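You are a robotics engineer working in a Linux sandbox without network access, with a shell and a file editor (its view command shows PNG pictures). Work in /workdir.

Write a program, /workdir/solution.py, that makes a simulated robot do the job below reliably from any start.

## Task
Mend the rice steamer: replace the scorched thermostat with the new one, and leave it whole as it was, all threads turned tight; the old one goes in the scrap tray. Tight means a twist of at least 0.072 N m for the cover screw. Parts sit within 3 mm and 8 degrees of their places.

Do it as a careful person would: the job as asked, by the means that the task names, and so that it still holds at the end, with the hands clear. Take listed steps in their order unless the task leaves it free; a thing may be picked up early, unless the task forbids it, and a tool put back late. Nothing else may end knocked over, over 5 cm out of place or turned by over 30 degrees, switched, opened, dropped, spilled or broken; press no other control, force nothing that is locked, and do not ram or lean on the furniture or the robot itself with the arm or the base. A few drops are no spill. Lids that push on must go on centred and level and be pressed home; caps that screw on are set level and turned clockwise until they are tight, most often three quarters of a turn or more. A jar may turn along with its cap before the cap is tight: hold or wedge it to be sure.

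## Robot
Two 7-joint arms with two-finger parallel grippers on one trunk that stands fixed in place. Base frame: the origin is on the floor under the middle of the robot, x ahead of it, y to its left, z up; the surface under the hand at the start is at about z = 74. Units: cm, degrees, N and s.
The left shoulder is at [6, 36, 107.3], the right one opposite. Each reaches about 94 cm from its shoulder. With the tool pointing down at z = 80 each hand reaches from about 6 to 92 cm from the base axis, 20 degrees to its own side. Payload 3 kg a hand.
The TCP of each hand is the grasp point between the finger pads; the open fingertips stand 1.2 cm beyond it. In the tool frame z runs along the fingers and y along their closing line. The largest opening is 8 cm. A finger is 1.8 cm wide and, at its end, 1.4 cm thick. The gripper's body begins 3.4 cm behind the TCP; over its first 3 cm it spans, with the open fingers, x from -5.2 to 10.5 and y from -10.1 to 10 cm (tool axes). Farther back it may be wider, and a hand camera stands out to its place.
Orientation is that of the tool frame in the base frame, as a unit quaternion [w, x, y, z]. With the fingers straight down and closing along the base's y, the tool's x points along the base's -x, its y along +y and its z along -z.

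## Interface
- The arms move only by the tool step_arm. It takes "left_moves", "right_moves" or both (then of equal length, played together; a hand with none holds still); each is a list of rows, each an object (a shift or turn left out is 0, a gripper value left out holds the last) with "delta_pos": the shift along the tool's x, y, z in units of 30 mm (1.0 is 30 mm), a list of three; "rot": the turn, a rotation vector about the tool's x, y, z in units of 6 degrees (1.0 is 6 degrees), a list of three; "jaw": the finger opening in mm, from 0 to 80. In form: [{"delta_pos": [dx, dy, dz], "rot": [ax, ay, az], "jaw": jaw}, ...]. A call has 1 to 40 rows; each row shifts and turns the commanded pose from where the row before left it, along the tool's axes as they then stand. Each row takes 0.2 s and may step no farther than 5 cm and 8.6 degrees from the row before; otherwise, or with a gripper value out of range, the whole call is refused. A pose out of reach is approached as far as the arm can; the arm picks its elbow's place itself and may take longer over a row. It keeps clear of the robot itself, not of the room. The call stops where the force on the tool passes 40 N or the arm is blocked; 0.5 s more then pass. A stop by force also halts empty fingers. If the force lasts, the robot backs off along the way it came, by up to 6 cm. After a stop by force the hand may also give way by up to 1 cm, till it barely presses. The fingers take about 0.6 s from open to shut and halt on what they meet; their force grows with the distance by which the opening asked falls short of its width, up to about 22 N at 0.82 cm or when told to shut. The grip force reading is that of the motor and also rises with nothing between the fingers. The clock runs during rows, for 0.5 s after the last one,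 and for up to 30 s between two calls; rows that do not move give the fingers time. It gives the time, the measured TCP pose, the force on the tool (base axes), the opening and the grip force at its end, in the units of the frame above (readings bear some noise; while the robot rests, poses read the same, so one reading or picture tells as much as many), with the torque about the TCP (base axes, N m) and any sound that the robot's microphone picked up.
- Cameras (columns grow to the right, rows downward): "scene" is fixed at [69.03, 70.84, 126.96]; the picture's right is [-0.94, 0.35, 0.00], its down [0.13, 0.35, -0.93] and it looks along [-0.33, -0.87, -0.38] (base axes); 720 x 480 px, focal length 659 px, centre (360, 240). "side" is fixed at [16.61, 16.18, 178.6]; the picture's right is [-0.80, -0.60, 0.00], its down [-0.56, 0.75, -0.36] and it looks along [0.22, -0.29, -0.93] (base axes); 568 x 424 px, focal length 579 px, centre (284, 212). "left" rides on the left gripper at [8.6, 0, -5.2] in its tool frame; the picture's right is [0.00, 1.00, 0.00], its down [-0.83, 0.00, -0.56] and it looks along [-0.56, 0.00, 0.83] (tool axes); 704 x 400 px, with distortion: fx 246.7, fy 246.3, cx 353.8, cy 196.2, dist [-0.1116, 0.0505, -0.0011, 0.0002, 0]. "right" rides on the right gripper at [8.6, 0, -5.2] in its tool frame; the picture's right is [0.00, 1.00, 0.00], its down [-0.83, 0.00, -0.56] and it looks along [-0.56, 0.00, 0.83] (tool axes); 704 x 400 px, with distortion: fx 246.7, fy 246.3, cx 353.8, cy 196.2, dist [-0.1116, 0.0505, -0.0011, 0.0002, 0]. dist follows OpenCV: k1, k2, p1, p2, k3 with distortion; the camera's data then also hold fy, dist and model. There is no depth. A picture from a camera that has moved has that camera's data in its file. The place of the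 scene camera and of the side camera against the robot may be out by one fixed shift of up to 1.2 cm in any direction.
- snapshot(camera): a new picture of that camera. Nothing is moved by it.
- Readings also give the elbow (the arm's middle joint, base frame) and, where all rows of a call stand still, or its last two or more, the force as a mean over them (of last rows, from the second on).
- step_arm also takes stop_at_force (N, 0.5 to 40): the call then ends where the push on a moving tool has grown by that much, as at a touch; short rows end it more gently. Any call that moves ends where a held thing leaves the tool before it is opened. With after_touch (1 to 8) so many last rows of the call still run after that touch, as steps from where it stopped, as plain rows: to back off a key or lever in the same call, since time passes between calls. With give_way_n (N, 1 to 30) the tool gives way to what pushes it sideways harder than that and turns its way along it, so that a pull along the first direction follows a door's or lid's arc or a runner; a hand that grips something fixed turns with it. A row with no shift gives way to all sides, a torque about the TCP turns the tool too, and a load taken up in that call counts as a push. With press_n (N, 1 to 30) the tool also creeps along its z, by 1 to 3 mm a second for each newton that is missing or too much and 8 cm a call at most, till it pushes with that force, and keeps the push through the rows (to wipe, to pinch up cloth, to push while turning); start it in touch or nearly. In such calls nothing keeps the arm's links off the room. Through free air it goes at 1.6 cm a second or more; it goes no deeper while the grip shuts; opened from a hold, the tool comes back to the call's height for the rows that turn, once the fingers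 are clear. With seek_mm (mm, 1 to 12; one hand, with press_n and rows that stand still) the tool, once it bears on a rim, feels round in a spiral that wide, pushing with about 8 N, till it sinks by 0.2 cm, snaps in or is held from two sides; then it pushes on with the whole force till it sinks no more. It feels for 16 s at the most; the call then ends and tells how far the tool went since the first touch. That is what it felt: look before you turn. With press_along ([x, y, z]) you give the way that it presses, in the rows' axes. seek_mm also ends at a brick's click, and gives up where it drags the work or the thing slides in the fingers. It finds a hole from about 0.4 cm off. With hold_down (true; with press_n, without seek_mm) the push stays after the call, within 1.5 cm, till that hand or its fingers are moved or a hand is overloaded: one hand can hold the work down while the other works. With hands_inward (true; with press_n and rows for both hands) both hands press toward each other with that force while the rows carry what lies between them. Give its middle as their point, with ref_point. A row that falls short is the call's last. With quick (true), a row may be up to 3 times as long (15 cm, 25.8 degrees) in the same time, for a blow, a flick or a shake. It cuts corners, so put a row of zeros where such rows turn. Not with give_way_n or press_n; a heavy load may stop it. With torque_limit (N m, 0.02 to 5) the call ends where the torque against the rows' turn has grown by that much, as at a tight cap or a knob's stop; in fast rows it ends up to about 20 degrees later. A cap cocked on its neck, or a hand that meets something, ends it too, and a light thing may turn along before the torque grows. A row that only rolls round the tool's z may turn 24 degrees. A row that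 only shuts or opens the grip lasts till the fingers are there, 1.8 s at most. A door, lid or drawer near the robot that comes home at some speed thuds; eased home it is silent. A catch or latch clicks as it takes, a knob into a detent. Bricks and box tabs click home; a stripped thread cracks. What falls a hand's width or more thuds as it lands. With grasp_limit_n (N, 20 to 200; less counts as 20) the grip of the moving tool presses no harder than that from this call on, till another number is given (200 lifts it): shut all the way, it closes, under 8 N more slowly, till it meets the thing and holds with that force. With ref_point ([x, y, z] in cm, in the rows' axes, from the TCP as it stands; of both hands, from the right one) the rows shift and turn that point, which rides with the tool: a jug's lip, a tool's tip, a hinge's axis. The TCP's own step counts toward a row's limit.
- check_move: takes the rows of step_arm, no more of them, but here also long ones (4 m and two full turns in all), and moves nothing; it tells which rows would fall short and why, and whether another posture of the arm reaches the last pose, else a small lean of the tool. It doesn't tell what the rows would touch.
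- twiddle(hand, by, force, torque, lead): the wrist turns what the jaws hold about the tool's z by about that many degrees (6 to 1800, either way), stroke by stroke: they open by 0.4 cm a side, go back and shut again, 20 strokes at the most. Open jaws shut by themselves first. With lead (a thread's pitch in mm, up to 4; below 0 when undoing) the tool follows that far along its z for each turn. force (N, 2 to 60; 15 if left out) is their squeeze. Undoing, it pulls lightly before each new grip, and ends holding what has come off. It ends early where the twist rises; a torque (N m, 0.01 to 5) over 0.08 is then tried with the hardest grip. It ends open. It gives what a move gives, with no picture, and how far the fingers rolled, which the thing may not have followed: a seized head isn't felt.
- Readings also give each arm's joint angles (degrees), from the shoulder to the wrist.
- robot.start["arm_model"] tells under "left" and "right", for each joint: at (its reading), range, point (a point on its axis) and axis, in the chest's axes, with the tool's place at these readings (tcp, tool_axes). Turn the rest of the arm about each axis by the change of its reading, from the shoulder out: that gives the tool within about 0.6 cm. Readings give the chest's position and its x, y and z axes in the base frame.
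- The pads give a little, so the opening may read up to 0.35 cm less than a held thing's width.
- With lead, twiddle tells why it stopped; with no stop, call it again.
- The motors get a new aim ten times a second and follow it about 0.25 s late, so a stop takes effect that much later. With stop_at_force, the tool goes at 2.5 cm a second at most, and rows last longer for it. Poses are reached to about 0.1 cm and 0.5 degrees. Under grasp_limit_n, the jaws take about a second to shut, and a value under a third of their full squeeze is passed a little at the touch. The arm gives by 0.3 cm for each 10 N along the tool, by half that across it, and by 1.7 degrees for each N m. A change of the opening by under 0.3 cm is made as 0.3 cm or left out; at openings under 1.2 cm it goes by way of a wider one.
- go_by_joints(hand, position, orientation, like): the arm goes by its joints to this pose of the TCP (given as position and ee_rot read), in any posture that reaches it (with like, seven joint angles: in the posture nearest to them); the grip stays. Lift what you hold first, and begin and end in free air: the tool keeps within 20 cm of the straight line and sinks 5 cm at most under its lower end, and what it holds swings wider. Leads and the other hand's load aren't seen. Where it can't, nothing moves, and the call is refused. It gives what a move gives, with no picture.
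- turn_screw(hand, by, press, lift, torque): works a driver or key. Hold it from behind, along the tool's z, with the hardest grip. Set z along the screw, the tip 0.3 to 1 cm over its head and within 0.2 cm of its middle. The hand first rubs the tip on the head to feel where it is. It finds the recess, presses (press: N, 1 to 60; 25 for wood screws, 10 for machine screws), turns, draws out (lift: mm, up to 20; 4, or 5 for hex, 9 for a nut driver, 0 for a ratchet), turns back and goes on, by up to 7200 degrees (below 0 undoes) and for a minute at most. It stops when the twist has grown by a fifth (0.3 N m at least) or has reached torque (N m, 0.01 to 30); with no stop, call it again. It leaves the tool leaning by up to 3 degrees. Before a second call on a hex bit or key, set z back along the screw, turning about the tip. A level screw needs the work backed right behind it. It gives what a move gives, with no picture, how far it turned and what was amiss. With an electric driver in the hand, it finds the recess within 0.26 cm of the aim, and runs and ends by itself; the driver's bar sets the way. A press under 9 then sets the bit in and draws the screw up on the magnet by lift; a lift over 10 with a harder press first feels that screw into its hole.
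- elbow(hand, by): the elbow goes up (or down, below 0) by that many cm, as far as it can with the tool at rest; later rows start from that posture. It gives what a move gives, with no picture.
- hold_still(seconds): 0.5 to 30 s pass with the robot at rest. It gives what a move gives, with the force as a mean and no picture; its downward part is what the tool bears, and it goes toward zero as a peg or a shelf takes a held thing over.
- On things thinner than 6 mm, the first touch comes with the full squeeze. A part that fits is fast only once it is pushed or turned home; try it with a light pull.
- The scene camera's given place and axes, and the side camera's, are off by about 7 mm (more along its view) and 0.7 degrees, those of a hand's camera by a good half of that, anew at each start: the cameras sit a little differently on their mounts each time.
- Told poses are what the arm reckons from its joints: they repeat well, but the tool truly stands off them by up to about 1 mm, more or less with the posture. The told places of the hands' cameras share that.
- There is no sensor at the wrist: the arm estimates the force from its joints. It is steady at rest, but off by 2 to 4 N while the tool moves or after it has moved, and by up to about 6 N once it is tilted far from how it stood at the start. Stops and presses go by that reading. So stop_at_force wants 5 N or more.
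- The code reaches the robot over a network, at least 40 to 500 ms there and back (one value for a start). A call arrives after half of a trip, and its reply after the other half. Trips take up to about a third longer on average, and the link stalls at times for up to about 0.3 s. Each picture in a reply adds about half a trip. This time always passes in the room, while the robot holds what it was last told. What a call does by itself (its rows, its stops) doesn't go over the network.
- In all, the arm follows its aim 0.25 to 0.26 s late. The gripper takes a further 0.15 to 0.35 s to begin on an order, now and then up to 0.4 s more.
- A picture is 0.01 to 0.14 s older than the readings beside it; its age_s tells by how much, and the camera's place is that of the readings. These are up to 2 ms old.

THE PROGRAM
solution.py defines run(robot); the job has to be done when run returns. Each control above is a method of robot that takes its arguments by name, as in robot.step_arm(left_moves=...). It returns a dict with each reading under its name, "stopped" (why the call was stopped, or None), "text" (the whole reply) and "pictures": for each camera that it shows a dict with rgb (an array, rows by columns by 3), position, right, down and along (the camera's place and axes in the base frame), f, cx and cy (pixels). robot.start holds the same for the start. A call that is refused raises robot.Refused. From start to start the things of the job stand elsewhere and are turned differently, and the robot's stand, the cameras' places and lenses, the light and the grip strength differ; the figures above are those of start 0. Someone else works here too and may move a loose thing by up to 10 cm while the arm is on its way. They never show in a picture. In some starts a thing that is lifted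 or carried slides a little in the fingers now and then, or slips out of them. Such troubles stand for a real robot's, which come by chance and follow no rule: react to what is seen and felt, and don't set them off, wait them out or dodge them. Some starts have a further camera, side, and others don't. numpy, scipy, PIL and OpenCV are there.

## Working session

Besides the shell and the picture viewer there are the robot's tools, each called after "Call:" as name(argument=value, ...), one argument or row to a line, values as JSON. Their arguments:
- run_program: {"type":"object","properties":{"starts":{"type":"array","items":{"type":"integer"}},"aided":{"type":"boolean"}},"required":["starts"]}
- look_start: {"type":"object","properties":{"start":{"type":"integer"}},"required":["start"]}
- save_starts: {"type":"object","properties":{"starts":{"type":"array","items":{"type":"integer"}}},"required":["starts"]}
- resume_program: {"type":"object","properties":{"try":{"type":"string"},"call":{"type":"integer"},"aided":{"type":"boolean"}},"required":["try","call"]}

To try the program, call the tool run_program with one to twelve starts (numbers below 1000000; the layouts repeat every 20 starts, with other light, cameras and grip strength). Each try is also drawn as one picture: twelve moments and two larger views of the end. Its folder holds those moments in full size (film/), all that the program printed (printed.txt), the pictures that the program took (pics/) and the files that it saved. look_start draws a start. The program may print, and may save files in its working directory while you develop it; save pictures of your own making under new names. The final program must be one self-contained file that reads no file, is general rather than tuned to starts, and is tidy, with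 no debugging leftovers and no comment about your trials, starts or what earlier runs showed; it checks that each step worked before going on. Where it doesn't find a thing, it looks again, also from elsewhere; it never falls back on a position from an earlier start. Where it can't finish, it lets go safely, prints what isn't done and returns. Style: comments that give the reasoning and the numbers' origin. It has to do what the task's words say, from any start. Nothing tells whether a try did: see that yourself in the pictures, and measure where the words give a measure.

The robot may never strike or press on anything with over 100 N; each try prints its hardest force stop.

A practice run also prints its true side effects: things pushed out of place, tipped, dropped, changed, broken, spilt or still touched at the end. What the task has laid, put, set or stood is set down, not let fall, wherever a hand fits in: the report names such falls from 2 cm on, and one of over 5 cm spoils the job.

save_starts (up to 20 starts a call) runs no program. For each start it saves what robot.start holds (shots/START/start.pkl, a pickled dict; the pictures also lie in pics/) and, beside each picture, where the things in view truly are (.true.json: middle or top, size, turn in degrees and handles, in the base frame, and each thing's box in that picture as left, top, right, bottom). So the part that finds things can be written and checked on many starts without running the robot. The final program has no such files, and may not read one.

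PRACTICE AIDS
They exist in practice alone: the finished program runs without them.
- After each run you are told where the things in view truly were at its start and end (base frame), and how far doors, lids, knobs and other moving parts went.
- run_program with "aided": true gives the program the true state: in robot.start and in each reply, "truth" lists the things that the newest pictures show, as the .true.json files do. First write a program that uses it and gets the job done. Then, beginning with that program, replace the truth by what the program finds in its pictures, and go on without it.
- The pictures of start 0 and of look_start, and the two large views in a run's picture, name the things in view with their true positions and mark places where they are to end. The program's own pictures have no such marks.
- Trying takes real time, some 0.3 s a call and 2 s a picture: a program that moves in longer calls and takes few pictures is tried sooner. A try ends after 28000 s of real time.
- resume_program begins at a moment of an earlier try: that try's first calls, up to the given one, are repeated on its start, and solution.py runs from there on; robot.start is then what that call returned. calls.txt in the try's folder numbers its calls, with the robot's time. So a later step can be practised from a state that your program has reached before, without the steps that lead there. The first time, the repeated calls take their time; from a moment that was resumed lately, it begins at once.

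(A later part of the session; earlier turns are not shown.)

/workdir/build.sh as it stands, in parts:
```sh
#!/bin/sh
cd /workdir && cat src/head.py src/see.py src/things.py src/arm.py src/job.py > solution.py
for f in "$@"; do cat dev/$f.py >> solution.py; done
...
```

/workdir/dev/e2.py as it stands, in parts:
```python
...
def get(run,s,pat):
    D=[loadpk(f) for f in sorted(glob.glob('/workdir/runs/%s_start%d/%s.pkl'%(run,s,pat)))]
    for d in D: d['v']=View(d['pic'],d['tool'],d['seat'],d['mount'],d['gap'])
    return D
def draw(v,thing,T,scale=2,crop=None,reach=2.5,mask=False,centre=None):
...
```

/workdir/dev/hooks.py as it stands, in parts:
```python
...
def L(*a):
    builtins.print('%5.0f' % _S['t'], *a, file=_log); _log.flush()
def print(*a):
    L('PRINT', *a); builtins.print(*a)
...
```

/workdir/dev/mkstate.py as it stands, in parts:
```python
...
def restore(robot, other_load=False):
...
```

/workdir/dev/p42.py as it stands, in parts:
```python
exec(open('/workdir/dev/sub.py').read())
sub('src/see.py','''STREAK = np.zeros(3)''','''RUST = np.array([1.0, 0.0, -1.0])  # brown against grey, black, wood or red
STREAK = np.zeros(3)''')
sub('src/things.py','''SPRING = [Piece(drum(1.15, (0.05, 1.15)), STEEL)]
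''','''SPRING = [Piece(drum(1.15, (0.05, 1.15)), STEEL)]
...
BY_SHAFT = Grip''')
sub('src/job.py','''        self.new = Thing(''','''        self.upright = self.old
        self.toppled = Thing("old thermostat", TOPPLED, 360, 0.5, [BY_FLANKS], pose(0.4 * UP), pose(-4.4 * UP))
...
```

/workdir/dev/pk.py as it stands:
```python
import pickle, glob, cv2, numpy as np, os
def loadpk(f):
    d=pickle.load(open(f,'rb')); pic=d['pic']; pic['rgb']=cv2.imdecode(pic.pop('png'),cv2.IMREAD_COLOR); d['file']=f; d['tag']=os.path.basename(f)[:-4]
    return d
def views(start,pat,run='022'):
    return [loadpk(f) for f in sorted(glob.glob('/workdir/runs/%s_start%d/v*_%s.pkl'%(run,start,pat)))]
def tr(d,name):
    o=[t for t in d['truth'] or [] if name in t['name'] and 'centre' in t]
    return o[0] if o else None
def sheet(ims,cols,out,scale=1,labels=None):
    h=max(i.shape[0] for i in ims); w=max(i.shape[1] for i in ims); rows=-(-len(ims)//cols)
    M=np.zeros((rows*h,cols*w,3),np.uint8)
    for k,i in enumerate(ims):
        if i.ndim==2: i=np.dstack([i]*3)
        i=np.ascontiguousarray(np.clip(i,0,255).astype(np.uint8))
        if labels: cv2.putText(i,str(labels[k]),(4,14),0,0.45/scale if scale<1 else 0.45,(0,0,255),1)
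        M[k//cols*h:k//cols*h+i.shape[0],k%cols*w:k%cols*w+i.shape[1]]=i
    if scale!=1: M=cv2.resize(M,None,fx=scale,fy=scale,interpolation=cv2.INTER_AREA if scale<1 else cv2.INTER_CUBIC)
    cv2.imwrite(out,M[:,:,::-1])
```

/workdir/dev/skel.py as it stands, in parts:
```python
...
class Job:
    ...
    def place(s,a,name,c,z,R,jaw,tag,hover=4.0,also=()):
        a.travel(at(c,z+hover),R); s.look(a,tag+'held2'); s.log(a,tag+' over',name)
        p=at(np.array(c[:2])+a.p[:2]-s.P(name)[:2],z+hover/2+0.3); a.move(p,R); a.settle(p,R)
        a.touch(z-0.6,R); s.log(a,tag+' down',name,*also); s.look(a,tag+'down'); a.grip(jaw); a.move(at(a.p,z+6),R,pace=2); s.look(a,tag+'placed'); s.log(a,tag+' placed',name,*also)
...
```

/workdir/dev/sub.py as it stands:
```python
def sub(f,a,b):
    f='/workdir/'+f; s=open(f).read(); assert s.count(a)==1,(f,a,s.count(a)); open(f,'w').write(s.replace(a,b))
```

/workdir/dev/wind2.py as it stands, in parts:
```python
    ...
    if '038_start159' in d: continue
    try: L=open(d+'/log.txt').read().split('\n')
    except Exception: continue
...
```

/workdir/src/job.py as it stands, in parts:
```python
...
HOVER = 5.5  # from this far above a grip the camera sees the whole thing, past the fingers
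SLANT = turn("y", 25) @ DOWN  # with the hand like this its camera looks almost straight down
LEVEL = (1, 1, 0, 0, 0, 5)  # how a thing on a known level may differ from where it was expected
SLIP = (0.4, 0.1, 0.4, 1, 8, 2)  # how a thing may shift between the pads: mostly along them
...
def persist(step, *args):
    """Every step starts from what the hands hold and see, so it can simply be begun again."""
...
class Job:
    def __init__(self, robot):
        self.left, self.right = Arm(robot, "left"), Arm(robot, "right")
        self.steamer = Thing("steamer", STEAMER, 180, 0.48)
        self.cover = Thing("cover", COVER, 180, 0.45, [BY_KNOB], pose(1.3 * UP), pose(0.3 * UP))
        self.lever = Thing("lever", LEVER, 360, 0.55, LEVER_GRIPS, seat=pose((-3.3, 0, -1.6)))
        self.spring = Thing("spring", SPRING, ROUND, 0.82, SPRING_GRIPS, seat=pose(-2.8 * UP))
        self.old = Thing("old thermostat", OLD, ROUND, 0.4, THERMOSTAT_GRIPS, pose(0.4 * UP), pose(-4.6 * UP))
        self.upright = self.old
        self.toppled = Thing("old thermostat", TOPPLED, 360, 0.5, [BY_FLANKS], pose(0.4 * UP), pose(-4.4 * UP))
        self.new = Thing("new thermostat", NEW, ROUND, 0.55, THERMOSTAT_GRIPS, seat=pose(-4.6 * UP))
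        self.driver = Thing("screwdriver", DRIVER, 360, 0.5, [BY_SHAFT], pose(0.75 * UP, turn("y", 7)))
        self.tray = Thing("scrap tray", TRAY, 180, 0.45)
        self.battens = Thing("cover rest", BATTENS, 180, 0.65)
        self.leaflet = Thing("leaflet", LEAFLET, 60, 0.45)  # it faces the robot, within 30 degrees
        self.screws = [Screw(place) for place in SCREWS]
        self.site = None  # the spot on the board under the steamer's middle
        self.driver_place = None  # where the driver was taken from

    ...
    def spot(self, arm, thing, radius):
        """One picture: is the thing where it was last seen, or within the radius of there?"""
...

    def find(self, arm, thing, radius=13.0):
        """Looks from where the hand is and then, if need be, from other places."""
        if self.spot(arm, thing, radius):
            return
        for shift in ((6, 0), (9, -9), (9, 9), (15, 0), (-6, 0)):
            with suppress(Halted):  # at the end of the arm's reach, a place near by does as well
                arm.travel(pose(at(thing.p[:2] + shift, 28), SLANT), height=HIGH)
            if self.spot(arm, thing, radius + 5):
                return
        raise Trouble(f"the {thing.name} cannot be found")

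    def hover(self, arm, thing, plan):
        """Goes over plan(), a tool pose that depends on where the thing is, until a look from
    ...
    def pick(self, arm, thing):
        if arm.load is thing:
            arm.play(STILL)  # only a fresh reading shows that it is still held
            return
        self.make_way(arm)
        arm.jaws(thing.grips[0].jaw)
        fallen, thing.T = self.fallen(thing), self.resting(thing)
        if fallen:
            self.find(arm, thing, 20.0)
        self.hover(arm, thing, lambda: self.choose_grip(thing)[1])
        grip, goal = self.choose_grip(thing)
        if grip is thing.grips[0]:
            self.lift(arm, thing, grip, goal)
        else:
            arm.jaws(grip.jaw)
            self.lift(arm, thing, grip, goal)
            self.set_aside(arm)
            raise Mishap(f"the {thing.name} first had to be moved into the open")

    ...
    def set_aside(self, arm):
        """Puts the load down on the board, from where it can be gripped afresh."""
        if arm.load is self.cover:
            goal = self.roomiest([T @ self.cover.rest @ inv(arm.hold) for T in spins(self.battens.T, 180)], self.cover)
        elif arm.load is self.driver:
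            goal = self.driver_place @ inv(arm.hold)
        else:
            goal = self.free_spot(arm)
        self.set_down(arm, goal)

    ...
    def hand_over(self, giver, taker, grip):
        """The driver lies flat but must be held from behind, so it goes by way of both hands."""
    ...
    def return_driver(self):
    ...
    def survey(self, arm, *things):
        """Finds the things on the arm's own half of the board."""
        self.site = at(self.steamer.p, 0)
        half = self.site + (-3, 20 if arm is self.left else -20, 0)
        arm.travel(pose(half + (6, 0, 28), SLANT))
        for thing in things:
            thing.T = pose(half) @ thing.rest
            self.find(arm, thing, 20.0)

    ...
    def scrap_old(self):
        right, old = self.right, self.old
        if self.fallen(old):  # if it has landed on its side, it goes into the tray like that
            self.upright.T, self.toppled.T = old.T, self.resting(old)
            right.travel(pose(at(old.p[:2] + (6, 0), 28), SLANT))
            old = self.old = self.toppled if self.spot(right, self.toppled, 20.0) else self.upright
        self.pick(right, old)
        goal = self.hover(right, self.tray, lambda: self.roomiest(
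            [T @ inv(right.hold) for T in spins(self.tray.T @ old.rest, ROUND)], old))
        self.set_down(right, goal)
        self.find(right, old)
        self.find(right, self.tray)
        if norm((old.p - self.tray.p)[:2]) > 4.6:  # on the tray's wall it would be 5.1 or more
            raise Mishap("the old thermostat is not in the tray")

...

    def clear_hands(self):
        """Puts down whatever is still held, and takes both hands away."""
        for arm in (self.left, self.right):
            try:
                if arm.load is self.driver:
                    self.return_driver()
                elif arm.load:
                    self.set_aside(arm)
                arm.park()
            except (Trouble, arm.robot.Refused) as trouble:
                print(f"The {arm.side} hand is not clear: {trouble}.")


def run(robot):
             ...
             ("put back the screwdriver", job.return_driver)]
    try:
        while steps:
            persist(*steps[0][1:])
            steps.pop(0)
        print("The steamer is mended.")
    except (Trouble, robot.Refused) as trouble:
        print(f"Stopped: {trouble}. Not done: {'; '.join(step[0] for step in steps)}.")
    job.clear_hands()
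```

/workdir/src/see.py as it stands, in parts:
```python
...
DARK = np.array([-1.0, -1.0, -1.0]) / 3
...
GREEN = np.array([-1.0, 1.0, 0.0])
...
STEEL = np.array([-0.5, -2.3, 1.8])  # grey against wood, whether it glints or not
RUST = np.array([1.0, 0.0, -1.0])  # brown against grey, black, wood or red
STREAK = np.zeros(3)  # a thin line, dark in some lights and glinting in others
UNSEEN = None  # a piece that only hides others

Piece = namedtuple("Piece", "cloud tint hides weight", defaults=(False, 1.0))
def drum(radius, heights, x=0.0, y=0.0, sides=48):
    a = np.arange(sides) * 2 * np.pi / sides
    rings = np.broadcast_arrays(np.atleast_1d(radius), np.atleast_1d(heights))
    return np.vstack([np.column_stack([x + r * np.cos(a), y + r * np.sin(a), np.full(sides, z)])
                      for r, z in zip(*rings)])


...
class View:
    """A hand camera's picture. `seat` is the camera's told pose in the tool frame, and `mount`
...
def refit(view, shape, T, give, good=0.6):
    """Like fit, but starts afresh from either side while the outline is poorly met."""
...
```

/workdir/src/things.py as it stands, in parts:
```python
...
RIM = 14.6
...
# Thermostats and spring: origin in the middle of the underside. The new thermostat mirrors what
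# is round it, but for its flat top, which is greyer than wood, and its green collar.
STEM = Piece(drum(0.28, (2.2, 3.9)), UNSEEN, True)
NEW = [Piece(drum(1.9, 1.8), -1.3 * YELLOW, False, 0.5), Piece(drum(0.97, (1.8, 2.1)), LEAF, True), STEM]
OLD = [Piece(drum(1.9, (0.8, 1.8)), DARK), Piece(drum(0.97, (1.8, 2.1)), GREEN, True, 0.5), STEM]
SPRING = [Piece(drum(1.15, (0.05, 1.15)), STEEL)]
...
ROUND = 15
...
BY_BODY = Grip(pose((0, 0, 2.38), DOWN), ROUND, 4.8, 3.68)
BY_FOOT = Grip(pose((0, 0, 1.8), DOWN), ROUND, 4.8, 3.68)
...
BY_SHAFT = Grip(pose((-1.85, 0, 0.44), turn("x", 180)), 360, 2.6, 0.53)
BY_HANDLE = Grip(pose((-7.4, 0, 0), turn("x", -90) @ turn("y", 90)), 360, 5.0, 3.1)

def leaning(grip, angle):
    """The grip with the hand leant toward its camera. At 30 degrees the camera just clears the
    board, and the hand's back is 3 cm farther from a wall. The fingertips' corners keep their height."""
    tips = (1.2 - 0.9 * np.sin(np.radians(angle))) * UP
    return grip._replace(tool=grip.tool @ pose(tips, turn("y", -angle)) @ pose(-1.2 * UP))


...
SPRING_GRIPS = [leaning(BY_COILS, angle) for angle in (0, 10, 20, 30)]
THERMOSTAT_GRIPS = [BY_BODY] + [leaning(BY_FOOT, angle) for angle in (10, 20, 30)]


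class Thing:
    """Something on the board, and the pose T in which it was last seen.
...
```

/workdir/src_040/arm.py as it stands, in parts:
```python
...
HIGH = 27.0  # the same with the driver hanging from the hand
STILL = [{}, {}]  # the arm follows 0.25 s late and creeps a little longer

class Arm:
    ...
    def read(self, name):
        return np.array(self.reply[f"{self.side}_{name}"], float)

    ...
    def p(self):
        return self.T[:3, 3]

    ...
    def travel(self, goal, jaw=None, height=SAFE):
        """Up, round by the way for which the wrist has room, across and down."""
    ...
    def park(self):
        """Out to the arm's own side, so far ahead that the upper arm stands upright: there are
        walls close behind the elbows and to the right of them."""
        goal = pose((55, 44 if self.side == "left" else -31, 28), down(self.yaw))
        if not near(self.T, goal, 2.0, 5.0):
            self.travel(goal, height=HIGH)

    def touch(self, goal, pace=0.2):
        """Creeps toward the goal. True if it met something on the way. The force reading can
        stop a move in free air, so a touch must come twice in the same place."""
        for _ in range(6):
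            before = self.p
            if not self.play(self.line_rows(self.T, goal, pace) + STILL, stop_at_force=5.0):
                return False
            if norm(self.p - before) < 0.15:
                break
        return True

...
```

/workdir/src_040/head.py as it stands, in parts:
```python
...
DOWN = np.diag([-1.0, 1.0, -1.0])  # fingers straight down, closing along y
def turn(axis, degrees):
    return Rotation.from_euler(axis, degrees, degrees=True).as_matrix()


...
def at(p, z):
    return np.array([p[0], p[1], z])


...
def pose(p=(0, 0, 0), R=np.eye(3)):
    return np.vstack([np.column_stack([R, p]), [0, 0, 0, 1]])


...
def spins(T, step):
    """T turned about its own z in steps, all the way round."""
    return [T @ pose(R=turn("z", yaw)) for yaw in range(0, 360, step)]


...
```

```bash
cd /workdir && cat > dev/t_old4.py <<'EOF'
exec(open('/workdir/dev/t_room.py').read().split("if __name__")[0])
SO=np.array([-1,-1,2.])
V={
 'c':[Piece(drum(1.9,(0.8,1.8)),DARK+0.6*RUST),Piece(drum(0.97,(1.8,2.1)),SO,True,2.0),STEM],
 'e':[Piece(drum(1.9,(0.8,1.8)),DARK+0.6*RUST),Piece(drum(0.97,(1.8,2.1)),SO,True,3.0),STEM],
 'f':[Piece(drum(1.9,(0.8,1.8)),DARK+0.6*RUST),Piece(drum(0.97,(1.8,2.1)),np.array([0,-2,2.]),True,3.0),STEM],
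 'g':[Piece(drum(1.9,(0.8,1.8)),DARK+0.6*RUST),Piece(drum(0.97,(1.8,2.1)),np.array([-1.5,-1.5,2.5]),True,2.0),STEM],
}
res={k:{'S':[],'T':[],'N':[],'F':[]} for k in V}
for run,S in (('049',range(172,184)),('041',range(150,172)),('040',range(146,166)),('033',range(132,150))):
  for s in S:
    F=sorted(glob.glob('/workdir/runs/%s_start%d/v*_r_scrap-old_spot.pkl'%(run,s)))[:8]+sorted(glob.glob('/workdir/runs/%s_start%d/v*_r_put-in_spot.pkl'%(run,s)))[:1]
    for f in F:
        d=loadpk(f); L=tr(d,'scorched'); N=tr(d,'new th')
        if not L or d['load'] or L['tilt']>10: continue
        v=View(d['pic'],d['tool'],d['seat'],d['mount'],d['gap'])
        c=np.array(L['centre'])
        w='S' if c[2]>80 else 'T' if norm(d['tool'][:2,3]-c[:2])<2 else 'F'
        T0=pose(at(c,RIM-4.6 if w=='S' else 0.4))
        for k,sh in V.items():
            T,q=refit(v,sh,T0,(1,1,0,0,0,0),0.6); res[k][w].append(q)
            if N and w!='S': res[k]['N'].append(refit(v,sh,pose(at(N['centre'],0.4)),(1,1,0,0,0,0),0.9)[1])
for k,r in res.items():
    print(k,*['%s n%d %.2f %.2f %.2f |'%(w,len(r[w]),min(r[w]),np.median(r[w]),max(r[w])) for w in 'STFN'])
    print('  F',np.sort(r['F'])[:30],'N',np.sort(r['N'])[-8:])
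EOF
python3 dev/t_old4.py
```

```text
c S n46 0.71 0.80 0.88 | T n53 0.64 0.75 0.89 | F n45 0.00 0.00 0.94 | N n98 0.00 0.31 0.57 |
  F [0. 0. 0. 0. 0. 0. 0. 0. 0. 0. 0. 0. 0. 0. 0. 0. 0. 0. 0. 0. 0. 0. 0. 0. 0. 0. 0. 0. 0. 0.] N [0.53 0.54 0.54 0.54 0.54 0.55 0.56 0.57]
e S n46 0.69 0.81 0.90 | T n53 0.64 0.77 0.89 | F n45 0.00 0.00 0.95 | N n98 0.00 0.33 0.58 |
  F [0. 0. 0. 0. 0. 0. 0. 0. 0. 0. 0. 0. 0. 0. 0. 0. 0. 0. 0. 0. 0. 0. 0. 0. 0. 0. 0. 0. 0. 0.] N [0.52 0.52 0.53 0.53 0.53 0.57 0.57 0.58]
f S n46 0.66 0.80 0.89 | T n53 0.64 0.76 0.93 | F n45 0.00 0.00 0.99 | N n98 0.00 0.34 0.61 |
  F [0. 0. 0. 0. 0. 0. 0. 0. 0. 0. 0. 0. 0. 0. 0. 0. 0. 0. 0. 0. 0. 0. 0. 0. 0. 0. 0. 0. 0. 0.] N [0.53 0.54 0.54 0.55 0.57 0.58 0.59 0.61]
g S n46 0.74 0.84 0.88 | T n53 0.72 0.80 0.92 | F n45 0.00 0.00 1.00 | N n98 0.00 0.37 0.63 |
  F [0. 0. 0. 0. 0. 0. 0. 0. 0. 0. 0. 0. 0. 0. 0. 0. 0. 0. 0. 0. 0. 0. 0. 0. 0. 0. 0. 0. 0. 0.] N [0.59 0.6  0.6  0.6  0.6  0.61 0.62 0.63]
```

```bash
cd /workdir && for d in runs/03[1-9]_* runs/04[0-9]_*; do [ -f $d/log.txt ] && grep -H "slipped out" $d/log.txt | sed 's/\/log.txt//; s/runs\///; s/PRINT Trying again: the//; s/slipped out of the fingers.//' | while read l; do n=$(grep -n "slipped out" $d/log.txt | head -1 | cut -d: -f1); p=$(sed -n "$((n-1))p" $d/log.txt | cut -c10-75); e=$(grep -c "is mended" $d/log.txt); echo "$l | $p | ok=$e"; done; done
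```

```text
031_start122:  856  cover |  l pick/lift/move n5 [50.14 37.07  5.72] y0.5 F [-0.7  0.4 -2. ] T | ok=1
031_start131:  120  screwdriver |  r fetch_driver/hand_over/travel n13 [36.73 -7.78 14.04] y88.8 F [ | ok=1
031_start131:  576  lever |  r fetch_driver/hand_over/travel n13 [36.73 -7.78 14.04] y88.8 F [ | ok=1
033_start133:  513  lever |  r pick/lift/move n5 [54.52  8.61 17.5 ] y-0.0 F [ 0.8 -1.4  1. ]  | ok=1
033_start135:  601  old thermostat |  r pick/lift/move n5 [52.94  3.51 15.45] y-0.2 F [ 0.4 -0.6 -2.6]  | ok=1
033_start138:  493  lever |  r set_aside/set_down/travel n13 [ 60.34 -21.79  22.06] y-0.3 F [1 | ok=1
033_start146:  584  lever |  r set_aside/set_down/travel n13 [ 59.02 -10.88  21.97] y0.3 F [ 1 | ok=0
033_start146:  674  old thermostat |  r set_aside/set_down/travel n13 [ 59.02 -10.88  21.97] y0.3 F [ 1 | ok=0
033_start146:  743  new thermostat |  r set_aside/set_down/travel n13 [ 59.02 -10.88  21.97] y0.3 F [ 1 | ok=0
038_start146:  477  screwdriver |  l undo/stroke n23 [57.7  21.07 22.43] y176.6 F [1.  2.1 0.9] Tz - | ok=0
041_start146:  540  screwdriver |  r set_down/travel/move n7 [41.55  2.05  6.28] y89.8 F [-0.4 -1.2  | ok=1
041_start162:  696  old thermostat |  r scrap_old/hover/travel n5 [47.92 13.13 22.04] y-0.2 F [-1.1 -0. | ok=0
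049_start176:  671  spring |  l hover/travel/move n12 [53.31 20.42 24.12] y-0.2 F [ 0.4 -0.3 -2 | ok=0
049_start180:  573  lever |  r pick/lift/move n5 [44.58  8.51 17.56] y-0.1 F [ 1.   0.8 -3.4]  | ok=1
049_start181:  603  cover |  l set_down/travel/move n8 [59.63 25.28 21.91] y-0.3 F [ 1.5 -1.1  | ok=0
049_start183:  140  screwdriver |  r hand_over/travel/move n7 [44.24 -1.84 30.07] y90.5 F [-0.7 -1.  | ok=0
```

```bash
cd /workdir && cp -r src src_049 && cat dev/sub.py && python3 - <<'EOF'
exec(open('/workdir/dev/sub.py').read())
sub('src/see.py','''RUST = np.array([1.0, 0.0, -1.0])  # brown against grey, black, wood or red
''','''RUST = np.array([1.0, 0.0, -1.0])  # brown against grey, black, wood or red
SOOT = np.array([-1.0, -1.0, 2.0])  # black against brown
''')
sub('src/things.py','''# is round it, but for its flat top, which is greyer than wood, and its green collar.
''','''# is round it, but for its flat top, which is greyer than wood, and its green collar. The old one
# is dark brown, and its collar is black.
''')
sub('src/things.py','''OLD = [Piece(drum(1.9, (0.8, 1.8)), DARK), Piece(drum(0.97, (1.8, 2.1)), GREEN, True, 0.5), STEM]''',
'''OLD = [Piece(drum(1.9, (0.8, 1.8)), DARK + 0.6 * RUST), Piece(drum(0.97, (1.8, 2.1)), SOOT, True, 2.0), STEM]''')
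sub('src/job.py','Thing("old thermostat", OLD, ROUND, 0.4,','Thing("old thermostat", OLD, ROUND, 0.6,')
sub('src/things.py','360, 5.0, 3.1)','360, 6.0, 3.1)')
sub('src/things.py','''THERMOSTAT_GRIPS = [BY_BODY] + [leaning(BY_FOOT, angle) for angle in (10, 20, 30)]
''','''THERMOSTAT_GRIPS = [BY_BODY] + [leaning(BY_FOOT, angle) for angle in (10, 20, 30)]
DRIVER_GRIPS = [BY_SHAFT._replace(tool=tool) for tool in spins(BY_SHAFT.tool, 180)]
''')
sub('src/job.py','360, 0.5, [BY_SHAFT], pose','360, 0.5, DRIVER_GRIPS, pose')
sub('src/job.py','''        elif arm.load is self.driver:
            goal = self.driver_place''','''        elif arm.load is self.driver and self.driver_place is not None:
            goal = self.driver_place''')
sub('src/job.py','''    def clear_hands(self):
        """Puts down whatever is still held, and takes both hands away."""
        for arm in (self.left, self.right):
            try:
                if arm.load is self.driver:
                    self.return_driver()
                elif arm.load:
                    self.set_aside(arm)
                arm.park()
            except (Trouble, arm.robot.Refused) as trouble:
                print(f"The {arm.side} hand is not clear: {trouble}.")
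''','''    def clear(self, arm):
        """Puts down whatever is still held, and takes the hand away."""
        if arm.load is self.driver and arm is self.left:
            self.hand_over(self.left, self.right, BY_SHAFT)
        elif arm.load:
            self.set_aside(arm)
        arm.park()
''')
sub('src/job.py','''    job.clear_hands()
''','''    for arm in (job.left, job.right):
        try:
            persist(job.clear, arm)
        except (Trouble, robot.Refused) as trouble:
            print(f"The {arm.side} hand is not clear: {trouble}.")
''')
EOF
grep -n "BY_SHAFT" src/*.py; tail -22 src/job.py
```

```text
def sub(f,a,b):
    f='/workdir/'+f; s=open(f).read(); assert s.count(a)==1,(f,a,s.count(a)); open(f,'w').write(s.replace(a,b))
src/job.py:10:MEETING = pose((45, 0, 31), turn("x", 45) @ down(90)) @ inv(BY_SHAFT.tool)
src/job.py:313:            self.hand_over(self.left, self.right, BY_SHAFT)
src/job.py:586:            self.hand_over(self.left, self.right, BY_SHAFT)
src/things.py:87:BY_SHAFT = Grip(pose((-1.85, 0, 0.44), turn("x", 180)), 360, 2.6, 0.53)
src/things.py:101:DRIVER_GRIPS = [BY_SHAFT._replace(tool=tool) for tool in spins(BY_SHAFT.tool, 180)]
             ("take out the lever", job.take_out_lever),
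             ("take out the spring", job.take_out_spring),
             ("put the old thermostat in the tray", job.scrap_old),
             ("seat the new thermostat", job.put_in, job.new),
             ("put back the spring", job.put_back_spring),
             ("put back the lever", job.put_in, job.lever),
             ("put back the cover", job.put_back_cover),
             ("tighten the first screw", job.tighten, job.screws[0]),
             ("tighten the second screw", job.tighten, job.screws[1]),
             ("put back the screwdriver", job.return_driver)]
    try:
        while steps:
            persist(*steps[0][1:])
            steps.pop(0)
        print("The steamer is mended.")
    except (Trouble, robot.Refused) as trouble:
        print(f"Stopped: {trouble}. Not done: {'; '.join(step[0] for step in steps)}.")
    for arm in (job.left, job.right):
        try:
            persist(job.clear, arm)
        except (Trouble, robot.Refused) as trouble:
            print(f"The {arm.side} hand is not clear: {trouble}.")
```

```bash
cd /workdir && python3 dev/t_room.py 2>&1 | cut -c1-150 | awk '{print $1,$3,$4,$5,$6,$8,$9,$10,$11}' | tr '\n' ';'; echo; grep -v "LOOK" runs/049_start183/log.txt | tail -22 | cut -c1-230; tail -22 runs/049_start183/calls.txt | cut -c1-100; ls runs/049_start183/v*.pkl | tail -6
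```

```text
120 dri g0 1.4 y90 dri g0 1.4 y89;121 dri g0 1.4 y89 dri g0 1.4 y89;122 dri g0 1.4 y89 dri g0 1.4 y89;123 dri g0 1.4 y89 dri g0 1.4 y90;124 dri g0 1.4 y89 dri g0 1.4 y89;125 dri g0 1.4 y90 dri g0 1.4 y89;126 dri g0 1.4 y89 dri g0 1.4 y89;127 dri g0 2.3 y89 dri g0 2.0 y90;128 dri g0 1.4 y89 dri g0 1.4 y90;129 dri g0 1.4 y89 dri g0 1.4 y89;130 dri g0 1.4 y90 dri g0 1.4 y89;131 dri g0 1.4 y89 dri g0 1.4 y89;132 dri g0 1.4 y90 dri g0 1.4 y89;133 dri g0 1.4 y89 dri g0 1.4 y90;134 dri g0 2.3 y89 dri g0 2.2 y89;135 dri g0 1.4 y89 dri g0 1.4 y89;136 dri g0 1.4 y89 dri g0 1.4 y89;137 dri g0 1.4 y90 dri g0 1.4 y89;138 dri g0 1.4 y90 dri g0 1.4 y89;139 dri g0 1.4 y89 dri g0 1.4 y90;142 dri g0 1.4 y89 dri g0 1.4 y90;146 dri g0 1.4 y89 11.7 -19.9] leaf [;148 dri g0 1.4 y89 9.6 -10.6] leaf [;149 dri g0 1.4 y90 dri g0 1.4 y89;146 dri g0 1.4 y89 dri g0 1.4 y90;152 dri g0 1.4 y90 dri g0 1.4 y90;153 dri g0 1.4 y90 7.6 -12.3] leaf [;155 dri g0 1.4 y89 dri g0 1.4 y90;157 dri g0 1.4 y89 dri g0 1.4 y89;159 dri g0 1.4 y90 dri g0 1.4 y89;160 dri g0 1.4 y89 dri g0 1.4 y90;161 dri g0 1.4 y90 dri g0 1.4 y90;162 dri g0 1.4 y90 8.3 -10.2] leaf [;163 dri g0 1.4 y89 dri g0 1.4 y90;164 dri g0 1.4 y90 dri g0 1.4 y90;165 dri g0 1.4 y90 9.5 -12.8] leaf [;104 dri g0 1.4 y90 dri g0 1.4 y90;
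  116     r fetch_driver/pick/jaws n2 [ 60.61 -16.33  28.09] y-0.1 F [-1.6 -1.   0.2] Tz 0.36 gap 2.56 J[10 23  9] J7 18.0 E[ 25 -31 133]    
  118     r pick/hover/travel n8 [ 60.62 -16.32  28.05] y91.0 F [-0.6 -1.   1.5] Tz 0.18 gap 2.56 J[ 0 24 21] J7 -70.2 E[ 26 -33 133]    
  121     r hover/travel/move n8 [41.5  -7.79 22.07] y89.8 F [-0.5 -1.1  1.1] Tz 0.09 gap 2.56 J[  7 -11  30] J7 -65.7 E[  6 -32 140]    
  122    UNWIND right [  7.3 -10.9  30.2 146.2  17.6  40.4 -65.7] [ 29.7  -9.6   7.6 146.5  11.2  39.4 -61. ] [41.49 -7.79 22.08] None
  124     r hover/travel/move n6 [41.6  -7.77  6.95] y89.9 F [-0.5  0.2  0.7] Tz 0.05 gap 2.56 J[30 14  9] J7 -64.8 E[ 19 -27 136]    
  124   SPOT screwdriver [41.62 -9.54  0.75] y-90.3 l7.0 moved 0.05 [0.74, 0.24, 0.12, 0.24, 0.72, 0.13, 0.14] 0.7s driver [41.8, -5.0, 76.8] y-90.0 t0
  127     r lift/grasp/move n3 [41.59 -8.07  3.86] y89.6 F [ 1.2 -1.2  1.2] Tz 0.35 gap 2.56 J[28 19 10] J7 -66.3 E[ 21 -26 134]    
  128     r grasp/settle/move n3 [41.63 -8.03  3.88] y89.6 F [ 0.6 -1.6  0.6] Tz 0.25 gap 2.56 J[28 19 10] J7 -66.2 E[ 21 -26 134]    
  130     r lift/grasp/move n7 [41.63 -7.76  1.4 ] y89.6 F [-1.1 -1.9  0.9] Tz 0.19 gap 2.56 J[31 24  9] J7 -69.3 E[ 23 -25 133]    
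  132     r grasp/close/jaws n2 [41.66 -7.79  1.4 ] y89.5 F [ 0.1 -1.7  0.3] Tz 0.05 gap 0.56 J[32 24  8] J7 -68.6 E[ 23 -24 133]    
  133     r lift/grasp/close n1 [41.66 -7.79  1.4 ] y89.5 F [ 0.2 -2.   0.4] Tz 0.03 gap 0.56 J[32 24  8] J7 -68.6 E[ 23 -24 133]    
  134     r fetch_driver/pick/lift n5 [41.69 -7.81  2.23] y89.5 F [-0.6 -1.9 -1.5] Tz -0.05 gap 0.56 J[32 22  7] J7 -68.2 E[ 22 -25 134]    
  136     r pick/lift/move n5 [41.64 -7.79  4.34] y89.5 F [-1.4 -0.4 -1. ] Tz -0.12 gap 0.56 J[32 18  7] J7 -67.0 E[ 20 -26 135]    
  138     r fetch_driver/hand_over/travel n9 [41.54 -7.83 27.01] y90.0 F [-1.4 -0.6 -0.9] Tz 0.06 gap 0.56 J[ 32 -15   5] J7 -59.0 E[  6 -35 140]    
  140     r hand_over/travel/move n7 [44.24 -1.84 30.07] y90.5 F [-0.7 -1.  -0.3] Tz 0.06 gap 0.0 J[ 42 -12  -5] J7 -89.1 E[  8 -35 140]   STOP in row 4 the held thing left the tool; the commanded pose is now the measured  EXTRA h
  140 PRINT Trying again: the screwdriver slipped out of the fingers.
  141     r fetch_driver/pick/jaws n2 [44.24 -1.81 30.05] y90.3 F [-1.  -0.6 -0.1] Tz -0.01 gap 2.6 J[ 42 -12  -5] J7 -89.0 E[  8 -35 140]    
  141   SPOT screwdriver [41.55 12.85  0.77] y34.1 l7.0 moved 16.14 [0.04, 0.0, 0.0, 0.0, 0.04, 0.04, 0.0, 0.55, 0.41, 0.4, 0.37, 0.53, 0.39] 1.0s driver [38.0, 10.2, 76.1] y16.0 t172
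  141 PRINT Stopped: there is no room for a hand at the screwdriver. Not done: undo the first screw; undo the second screw; lay the screwdriver down; take off the cover; take out the lever; take out the spring; put the old thermos
  144     r clear_hands/park/travel n4 [44.24 -1.81 30.05] y90.3 F [-1.1 -0.7 -0.1] Tz 0.01 gap 2.6 J[ 42 -12  -5] J7 -89.0 E[  8 -35 140]    
  146     r park/travel/move n10 [ 55.01 -30.98  27.97] y90.4 F [-0.3 -0.4  0.4] Tz -0.04 gap 2.6 J[ 19  -7 -13] J7 -83.3 E[ 10 -36 140]    
  146 END elbow 4.5
74 113.1 s snapshot
75 113.5 s snapshot
76 115.5 s step_arm
77 117.8 s step_arm
78 118.7 s elbow
79 120.9 s step_arm
80 122.3 s go_by_joints
81 124.1 s step_arm
82 124.2 s snapshot
83 127.2 s step_arm
84 128.4 s step_arm
85 130.4 s step_arm
86 132.0 s step_arm
87 132.8 s step_arm
88 134.4 s step_arm
89 136.0 s step_arm
90 138.4 s step_arm
91 139.7 s step_arm
92 141.1 s step_arm
93 141.2 s snapshot
94 143.6 s step_arm
95 146.2 s step_arm
runs/049_start183/v017_r_survey_spot.pkl
runs/049_start183/v018_r_survey_spot.pkl
runs/049_start183/v019_r_survey_spot.pkl
runs/049_start183/v020_r_find-leaflet_spot.pkl
runs/049_start183/v021_r_undo_spot.pkl
runs/049_start183/v022_r_undo_spot.pkl
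```

```bash
cd /workdir && python3 - <<'EOF'
exec(open('/workdir/dev/sub.py').read())
sub('src/job.py','''    def find(self, arm, thing, radius=13.0):
        """Looks from where the hand is and then, if need be, from other places."""
        if self.spot(arm, thing, radius):
            return
        for shift in ((6, 0), (9, -9), (9, 9), (15, 0), (-6, 0)):
            with suppress(Halted):  # at the end of the arm's reach, a place near by does as well
                arm.travel(pose(at(thing.p[:2] + shift, 28), SLANT), height=HIGH)
            if self.spot(arm, thing, radius + 5):
''','''    def find(self, arm, thing, radius=13.0):
        """Looks from where the hand is and then, if need be, from other places."""
        if self.spot(arm, thing, radius):
            return
        for shift in ((0, 0), (3, -9), (3, 9), (9, 0), (-12, 0)):
            arm.overlook(thing.p[:2] + shift)
            if self.spot(arm, thing, radius + 5):
''')
sub('src/job.py','''        if fallen:
            self.find(arm, thing, 20.0)
        self.hover(''','''        if fallen:  # at the first look it may still be rolling
            self.find(arm, thing, 20.0)
            arm.overlook(thing.p)
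            self.find(arm, thing, 20.0)
        self.hover(''')
sub('src/job.py','''            right.travel(pose(at(old.p[:2] + (6, 0), 28), SLANT))
''','''            right.overlook(old.p)
''')
sub('src/job.py','''        arm.travel(pose(half + (6, 0, 28), SLANT))
''','''        arm.overlook(half)
''')
sub('src/job.py','''SLANT = turn("y", 25) @ DOWN  # with the hand like this its camera looks almost straight down
''','')
sub('src/arm.py','''STILL = [{}, {}]''','''SLANT = turn("y", 25) @ DOWN  # with the hand like this its camera looks almost straight down
STILL = [{}, {}]''')
sub('src/arm.py','''    def touch(self, goal''','''    def overlook(self, place):
        """Takes the camera, which is 6 cm behind the TCP, high over a place."""
        with suppress(Halted):  # at the end of the arm's reach, a place near by does as well
            self.travel(pose(at(place, 28) + (6, 0, 0), SLANT), height=HIGH)

    def touch(self, goal''')
EOF
grep -n "SLANT" src/*.py
python3 dev/mkstate.py 049 183 v021 && cat > dev/x11.py <<'EOF'

def run(robot):
    job = restore(robot); l, r = job.left, job.right
    try:
        job.driver_place = job.driver.T
        job.driver.T = r.T @ inv(BY_SHAFT.tool)
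        persist(job.fetch_driver)
        persist(job.return_driver)
    except Exception:
        L(traceback.format_exc()); builtins.print(traceback.format_exc()[-900:])
    L('END')
EOF
./build.sh hooks st x11
```

```text
src/arm.py:6:SLANT = turn("y", 25) @ DOWN  # with the hand like this its camera looks almost straight down
src/arm.py:147:            self.travel(pose(at(place, 28) + (6, 0, 0), SLANT), height=HIGH)
src/job.py:466:        self.right.travel(pose((43, -6, 35), SLANT), height=HIGH)
1381 solution.py
```

Call:
resume_program(
  try="049_start183",
  call=91,
  aided=true,
)

```text
start 183: the program ran to its end; ended at 307 s after 100 calls; force stops 2, the hardest at 40 N; side effects: none; picture: runs/050_start183/film.png
truly, at the start (base frame, cm): new thermostat middle [66.2, -14.9, 77.1], turned 36.0 degrees; rice steamer bottom cover middle [57.8, 3.5, 90.7], turned -90.0 degrees; cover screw middle [57.8, 11.1, 89.9], turned -90.0 degrees; cover screw middle [57.8, -4.1, 89.9], turned -90.0 degrees; scrap top [47.8, -22.0, 75.6], turned -90.0 degrees; scrap tray middle [47.8, -22.0, 76.6], turned -90.0 degrees; stubby screwdriver middle [41.8, -5.0, 76.8], turned -90.0 degrees; upturned rice steamer middle [56.7, 3.5, 82.9], turned -90.0 degrees; rice steamer job board middle [54.8, 3.5, 75.1], turned -90.0 degrees; rice steamer leaflet middle [85.5, -24.0, 87.3], turned -94.0 degrees
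truly, at the end (base frame, cm): new thermostat middle [66.2, -14.9, 77.1], turned 36.0 degrees; rice steamer bottom cover middle [57.8, 3.5, 90.7], turned -90.0 degrees; cover screw middle [57.8, 11.1, 89.9], turned -90.0 degrees; cover screw middle [57.8, -4.1, 89.9], turned -90.0 degrees; scrap top [47.8, -22.0, 75.6], turned -90.0 degrees; stubby screwdriver middle [38.0, 10.2, 76.1], turned 16.0 degrees; rice steamer job board middle [54.8, 3.5, 75.1], turned -90.0 degrees; upturned rice steamer middle [56.7, 3.5, 82.9], turned -90.0 degrees; scrap tray middle [47.8, -22.0, 76.6], turned -90.0 degrees
Trying again: the right hand was stopped on its way.
Trying again: the right hand was stopped on its way.
Trying again: the right hand was stopped on its way.
Trying again: the right hand was stopped on its way.
Trying again: the right hand was stopped on its way.
turn _persist(step, *args)
  File "solution.py", line 691, in persist
    return step(*args)
  File "solution.py", line 952, in fetch_driver
    self.pick(self.right, self.driver)
    ~~~~~~~~~^^^^^^^^^^^^^^^^^^^^^^^^^
  File "solution.py", line 852, in pick
    self.lift(arm, thing, grip, goal)
    ~~~~~~~~~^^^^^^^^^^^^^^^^^^^^^^^^
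  File "solution.py", line 861, in lift
    arm.grasp(thing, grip, goal)
    ~~~~~~~~~^^^^^^^^^^^^^^^^^^^
  File "solution.py", line 624, in grasp
    self.move(goal, 0.5, stop_at_force=8.0)
    ~~~~~~~~~^^^^^^^^^^^^^^^^^^^^^^^^^^^^^^
  File "solution.py", line 538, in move
    self.go(self.line_rows(self.T, goal, pace), goal, **options)
    ~~~~~~~^^^^^^^^^^^^^^^^^^^^^^^^^^^^^^^^^^^^^^^^^^^^^^^^^^^^^
  File "solution.py", line 535, in go
    raise Halted(f"the {self.side} hand was stopped on its way")
<run_path>.Halted: the right hand was stopped on its way
```

```bash
cd /workdir && grep -v "^ *File\|^    \|LOOK" runs/050_start183/log.txt | head -40 | cut -c1-220; grep "stroke\|40 N" runs/050_start183/log.txt | cut -c1-200 | head; grep -c . runs/050_start183/log.txt; cat > dev/t1.py <<'EOF'
exec(open('/workdir/dev/e2.py').read())
D=get('050',183,'v*')
ims=[draw(d['v'],None,None,scale=1) for d in D[:4]]
sheet(ims,2,'pics/o1.png',labels=[d['tag'] for d in D[:4]])
EOF
python3 dev/t1.py
```

```text
  143     r fetch_driver/pick/jaws n2 [44.21 -1.79 30.07] y90.3 F [-1.1 -0.8 -0.3] Tz -0.02 gap 2.6 J[ 42 -12  -5] J7 -88.9 E[  8 -35 140]    
  143   SPOT screwdriver [41.5  12.85  0.78] y34.4 l7.0 moved 16.12 [0.04, 0.0, 0.0, 0.0, 0.04, 0.04, 0.01, 0.55, 0.4, 0.38, 0.44, 0.49, 0.4] 1.0s driver [38.0, 10.2, 76.1] y16.0 t172
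  146     r pick/overlook/travel n8 [44.24 -1.81 30.06] y-6.5 F [-0.6  0.5  0.5] Tz -0.16 gap 2.6 J[ 34 -12   3] J7 8.2 E[  7 -35 140]    
  148     r overlook/travel/move n8 [47.48 12.89 28.02] y0.1 F [-1.9 -1.6  0.6] Tz -0.05 gap 2.6 J[38 30  8] J7 42.9 E[ 23 -21 131]    
  148   SPOT screwdriver [42.23 11.63  0.78] y16.2 l7.0 moved 1.42 [0.79, 0.81, 0.82, 0.81, 0.43, 0.38, 0.43] 0.8s driver [38.0, 10.2, 76.1] y16.0 t172
  152     r pick/hover/travel n12 [47.54 12.85 28.04] y-163.0 F [-1.5 -2.1  0.4] Tz 0.17 gap 2.6 J[16 35 37] J7 -143.7 E[ 27 -24 129]    
  154    UNWIND right [  16.5   34.8   37.4   81.2   -1.1   86.  -143.7] [  24.9   32.    25.7   81.1    5.2   86.2 -147.5] [47.57 12.83 28.02] None
  155     r hover/travel/move n5 [40.47 11.12 22.03] y-163.8 F [-1.  -0.6  0.8] Tz 0.12 gap 2.6 J[29 17 26] J7 -139.4 E[ 19 -25 135]    
  157     r hover/travel/move n6 [40.49 11.09  6.91] y-163.9 F [-1.8 -0.8  0.6] Tz 0.05 gap 2.6 J[32 33 22] J7 -134.3 E[ 24 -21 130]    
  157   MISS screwdriver [42.23 11.63  0.78] y16.2 l7.0 moved 0.00 [0.35, 0.33, 0.31, 0.27, 0.31, 0.29, 0.3, 0.26, 0.25, 0.28, 0.16, 0.28, 0.27] 0.8s driver [38.0, 10.2, 76.1] y16.0 t172
  162     r find/overlook/travel n17 [40.57 11.15 26.98] y0.8 F [-1.6 -0.8  0.1] Tz 0.01 gap 2.6 J[42 13 12] J7 52.7 E[ 16 -25 136]    
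  163     r overlook/travel/move n5 [48.18 11.59 28.02] y0.2 F [-0.7 -1.8  0.8] Tz 0.06 gap 2.6 J[37 29  8] J7 41.8 E[ 23 -21 131]    
  163   SPOT screwdriver [42.2  11.67  0.78] y16.8 l7.0 moved 0.05 [0.81, 0.79, 0.48, 0.38, 0.84, 0.33, 0.36] 0.7s driver [38.0, 10.2, 76.1] y16.0 t172
  167     r pick/hover/travel n12 [48.16 11.61 28.05] y-163.5 F [-0.3 -1.2  1. ] Tz 0.07 gap 2.6 J[14 34 40] J7 -143.8 E[ 27 -26 130]    
  168    UNWIND right [  13.5   34.5   39.6   82.6   -1.9   85.8 -143.8] [  21.2   31.6   28.8   82.5    3.8   85.9 -147.6] [48.17 11.6  28.08] None
  170     r hover/travel/move n5 [40.49 11.14 21.97] y-163.9 F [-0.6 -1.4  1.5] Tz -0.01 gap 2.6 J[26 18 29] J7 -138.2 E[ 19 -25 135]    
  173     r hover/travel/move n6 [40.46 11.15  6.98] y-163.9 F [-1.  -1.4  0.7] Tz -0.02 gap 2.6 J[31 33 23] J7 -134.1 E[ 24 -21 130]    
  175     r lift/grasp/move n3 [40.78 11.24  3.82] y-163.4 F [-0.4 -1.4  1.4] Tz 0.36 gap 2.6 J[32 37 21] J7 -133.6 E[ 26 -20 128]    
  176     r grasp/settle/move n3 [40.8  11.37  3.95] y-163.1 F [-1.5 -1.5  0.6] Tz 0.03 gap 2.6 J[32 37 21] J7 -133.5 E[ 26 -20 128]    
  178     r lift/grasp/move n8 [40.46 11.18  1.79] y-163.0 F [-1.6 -2.8  2. ] Tz 0.23 gap 2.6 J[32 39 21] J7 -133.1 E[ 26 -20 127]   STOP in row 8 the force on the tool changed by as much as was asked; the commanded  
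  179     r lift/grasp/jaws n2 [40.46 11.18  1.79] y-163.0 F [-1.  -2.4  0.3] Tz 0.26 gap 2.6 J[32 39 21] J7 -133.1 E[ 26 -20 127]    
  181     r lift/grasp/move n5 [40.5  11.13  6.97] y-164.0 F [-1.  -0.4  1.8] Tz -0.04 gap 2.6 J[30 33 24] J7 -133.6 E[ 25 -21 130]    
  181 PRINT Trying again: the right hand was stopped on its way.
  182     r fetch_driver/pick/jaws n2 [40.49 11.13  6.95] y-163.9 F [-0.9 -0.4  1.8] Tz -0.02 gap 2.6 J[30 33 24] J7 -133.6 E[ 25 -21 130]    
  183     r pick/hover/travel n4 [40.55 11.19  6.96] y-163.3 F [-0.5 -1.6  0.7] Tz 0.06 gap 2.6 J[29 33 24] J7 -135.1 E[ 25 -22 130]    
  183   MISS screwdriver [42.2  11.67  0.75] y16.8 l7.0 moved 0.00 [0.33, 0.33, 0.27, 0.33, 0.12, 0.31, 0.35, 0.27, 0.31, 0.17, 0.26, 0.15, 0.17] 0.8s driver [38.0, 10.2, 76.1] y16.0 t172
  188     r find/overlook/travel n17 [40.64 11.15 27.01] y0.5 F [-0.6 -1.4  1. ] Tz 0.11 gap 2.6 J[39 12 15] J7 52.1 E[ 16 -25 137]    
  190     r overlook/travel/move n5 [48.19 11.72 27.98] y0.1 F [-0.2 -2.1  1.1] Tz 0.14 gap 2.6 J[33 30 14] J7 43.4 E[ 24 -22 131]    
  190   SPOT screwdriver [42.2  11.71  0.75] y17.1 l7.0 moved 0.03 [0.77, 0.78, 0.45, 0.43, 0.41, 0.82, 0.4] 0.7s driver [38.0, 10.2, 76.1] y16.0 t172
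  194     r pick/hover/travel n12 [48.24 11.69 27.97] y-162.2 F [-0.2 -1.4  1.5] Tz 0.21 gap 2.6 J[11 36 44] J7 -143.4 E[ 28 -26 129]    
  195    UNWIND right [  11.1   36.3   43.5   82.    -4.6   86.2 -143.4] [  34.5   29.6   11.3   81.8   12.    87.1 -153.5] [48.22 11.68 28.03] None
  197     r hover/travel/move n5 [40.46 11.12 22.02] y-163.0 F [-0.2 -1.   1.1] Tz 0.09 gap 2.6 J[42 16 12] J7 -144.5 E[ 17 -24 136]    
  199     r hover/travel/move n6 [40.54 11.19  6.88] y-163.4 F [-0.4 -2.2  1.5] Tz -0.01 gap 2.6 J[44 31  9] J7 -144.0 E[ 22 -19 130]    
  201     r lift/grasp/move n3 [40.79 11.26  3.87] y-162.9 F [-0.9 -2.2  1.1] Tz 0.16 gap 2.6 J[44 35  9] J7 -144.2 E[ 23 -18 129]    
  203     r lift/grasp/move n7 [40.55 11.18  1.8 ] y-163.0 F [-0.3 -2.   2. ] Tz 0.3 gap 2.6 J[44 37  9] J7 -143.2 E[ 23 -17 128]   STOP in row 6 the force on the tool changed by as much as was asked; the commanded  
  204     r lift/grasp/jaws n2 [40.54 11.18  1.8 ] y-163.0 F [-0.5 -2.2  2. ] Tz 0.3 gap 2.6 J[44 37  9] J7 -143.2 E[ 23 -17 128]    
  205     r lift/grasp/move n5 [40.57 11.17  6.84] y-163.4 F [-0.8 -1.7  1.5] Tz 0.04 gap 2.6 J[43 31 10] J7 -143.3 E[ 22 -19 130]    
  205 PRINT Trying again: the right hand was stopped on its way.
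  206     r fetch_driver/pick/jaws n2 [40.57 11.18  6.84] y-163.4 F [-0.6 -1.6  1.4] Tz 0.05 gap 2.6 J[43 31 10] J7 -143.3 E[ 22 -19 130]    
  208     r pick/hover/travel n4 [40.47 11.24  6.98] y-162.9 F [-0.6 -2.7  0.7] Tz 0.18 gap 2.6 J[43 31 11] J7 -143.6 E[ 22 -19 130]    
  254     r lift/grasp/move n7 [40.57 11.1   1.82] y-162.9 F [-0.5 -0.8  1.3] Tz 0.04 gap 2.6 J[32 39 21] J7 -135.1 E[ 26 -20 127]   STOP in row 6 the force on the tool passed its limit at 40 N (the r
  304     r lift/grasp/move n7 [40.53 11.2   1.85] y-163.1 F [-1.  -0.2  0.8] Tz 0.29 gap 2.6 J[39 38 14] J7 -140.0 E[ 25 -18 127]   STOP in row 6 the force on the tool passed its limit at 40 N (the r
140
```

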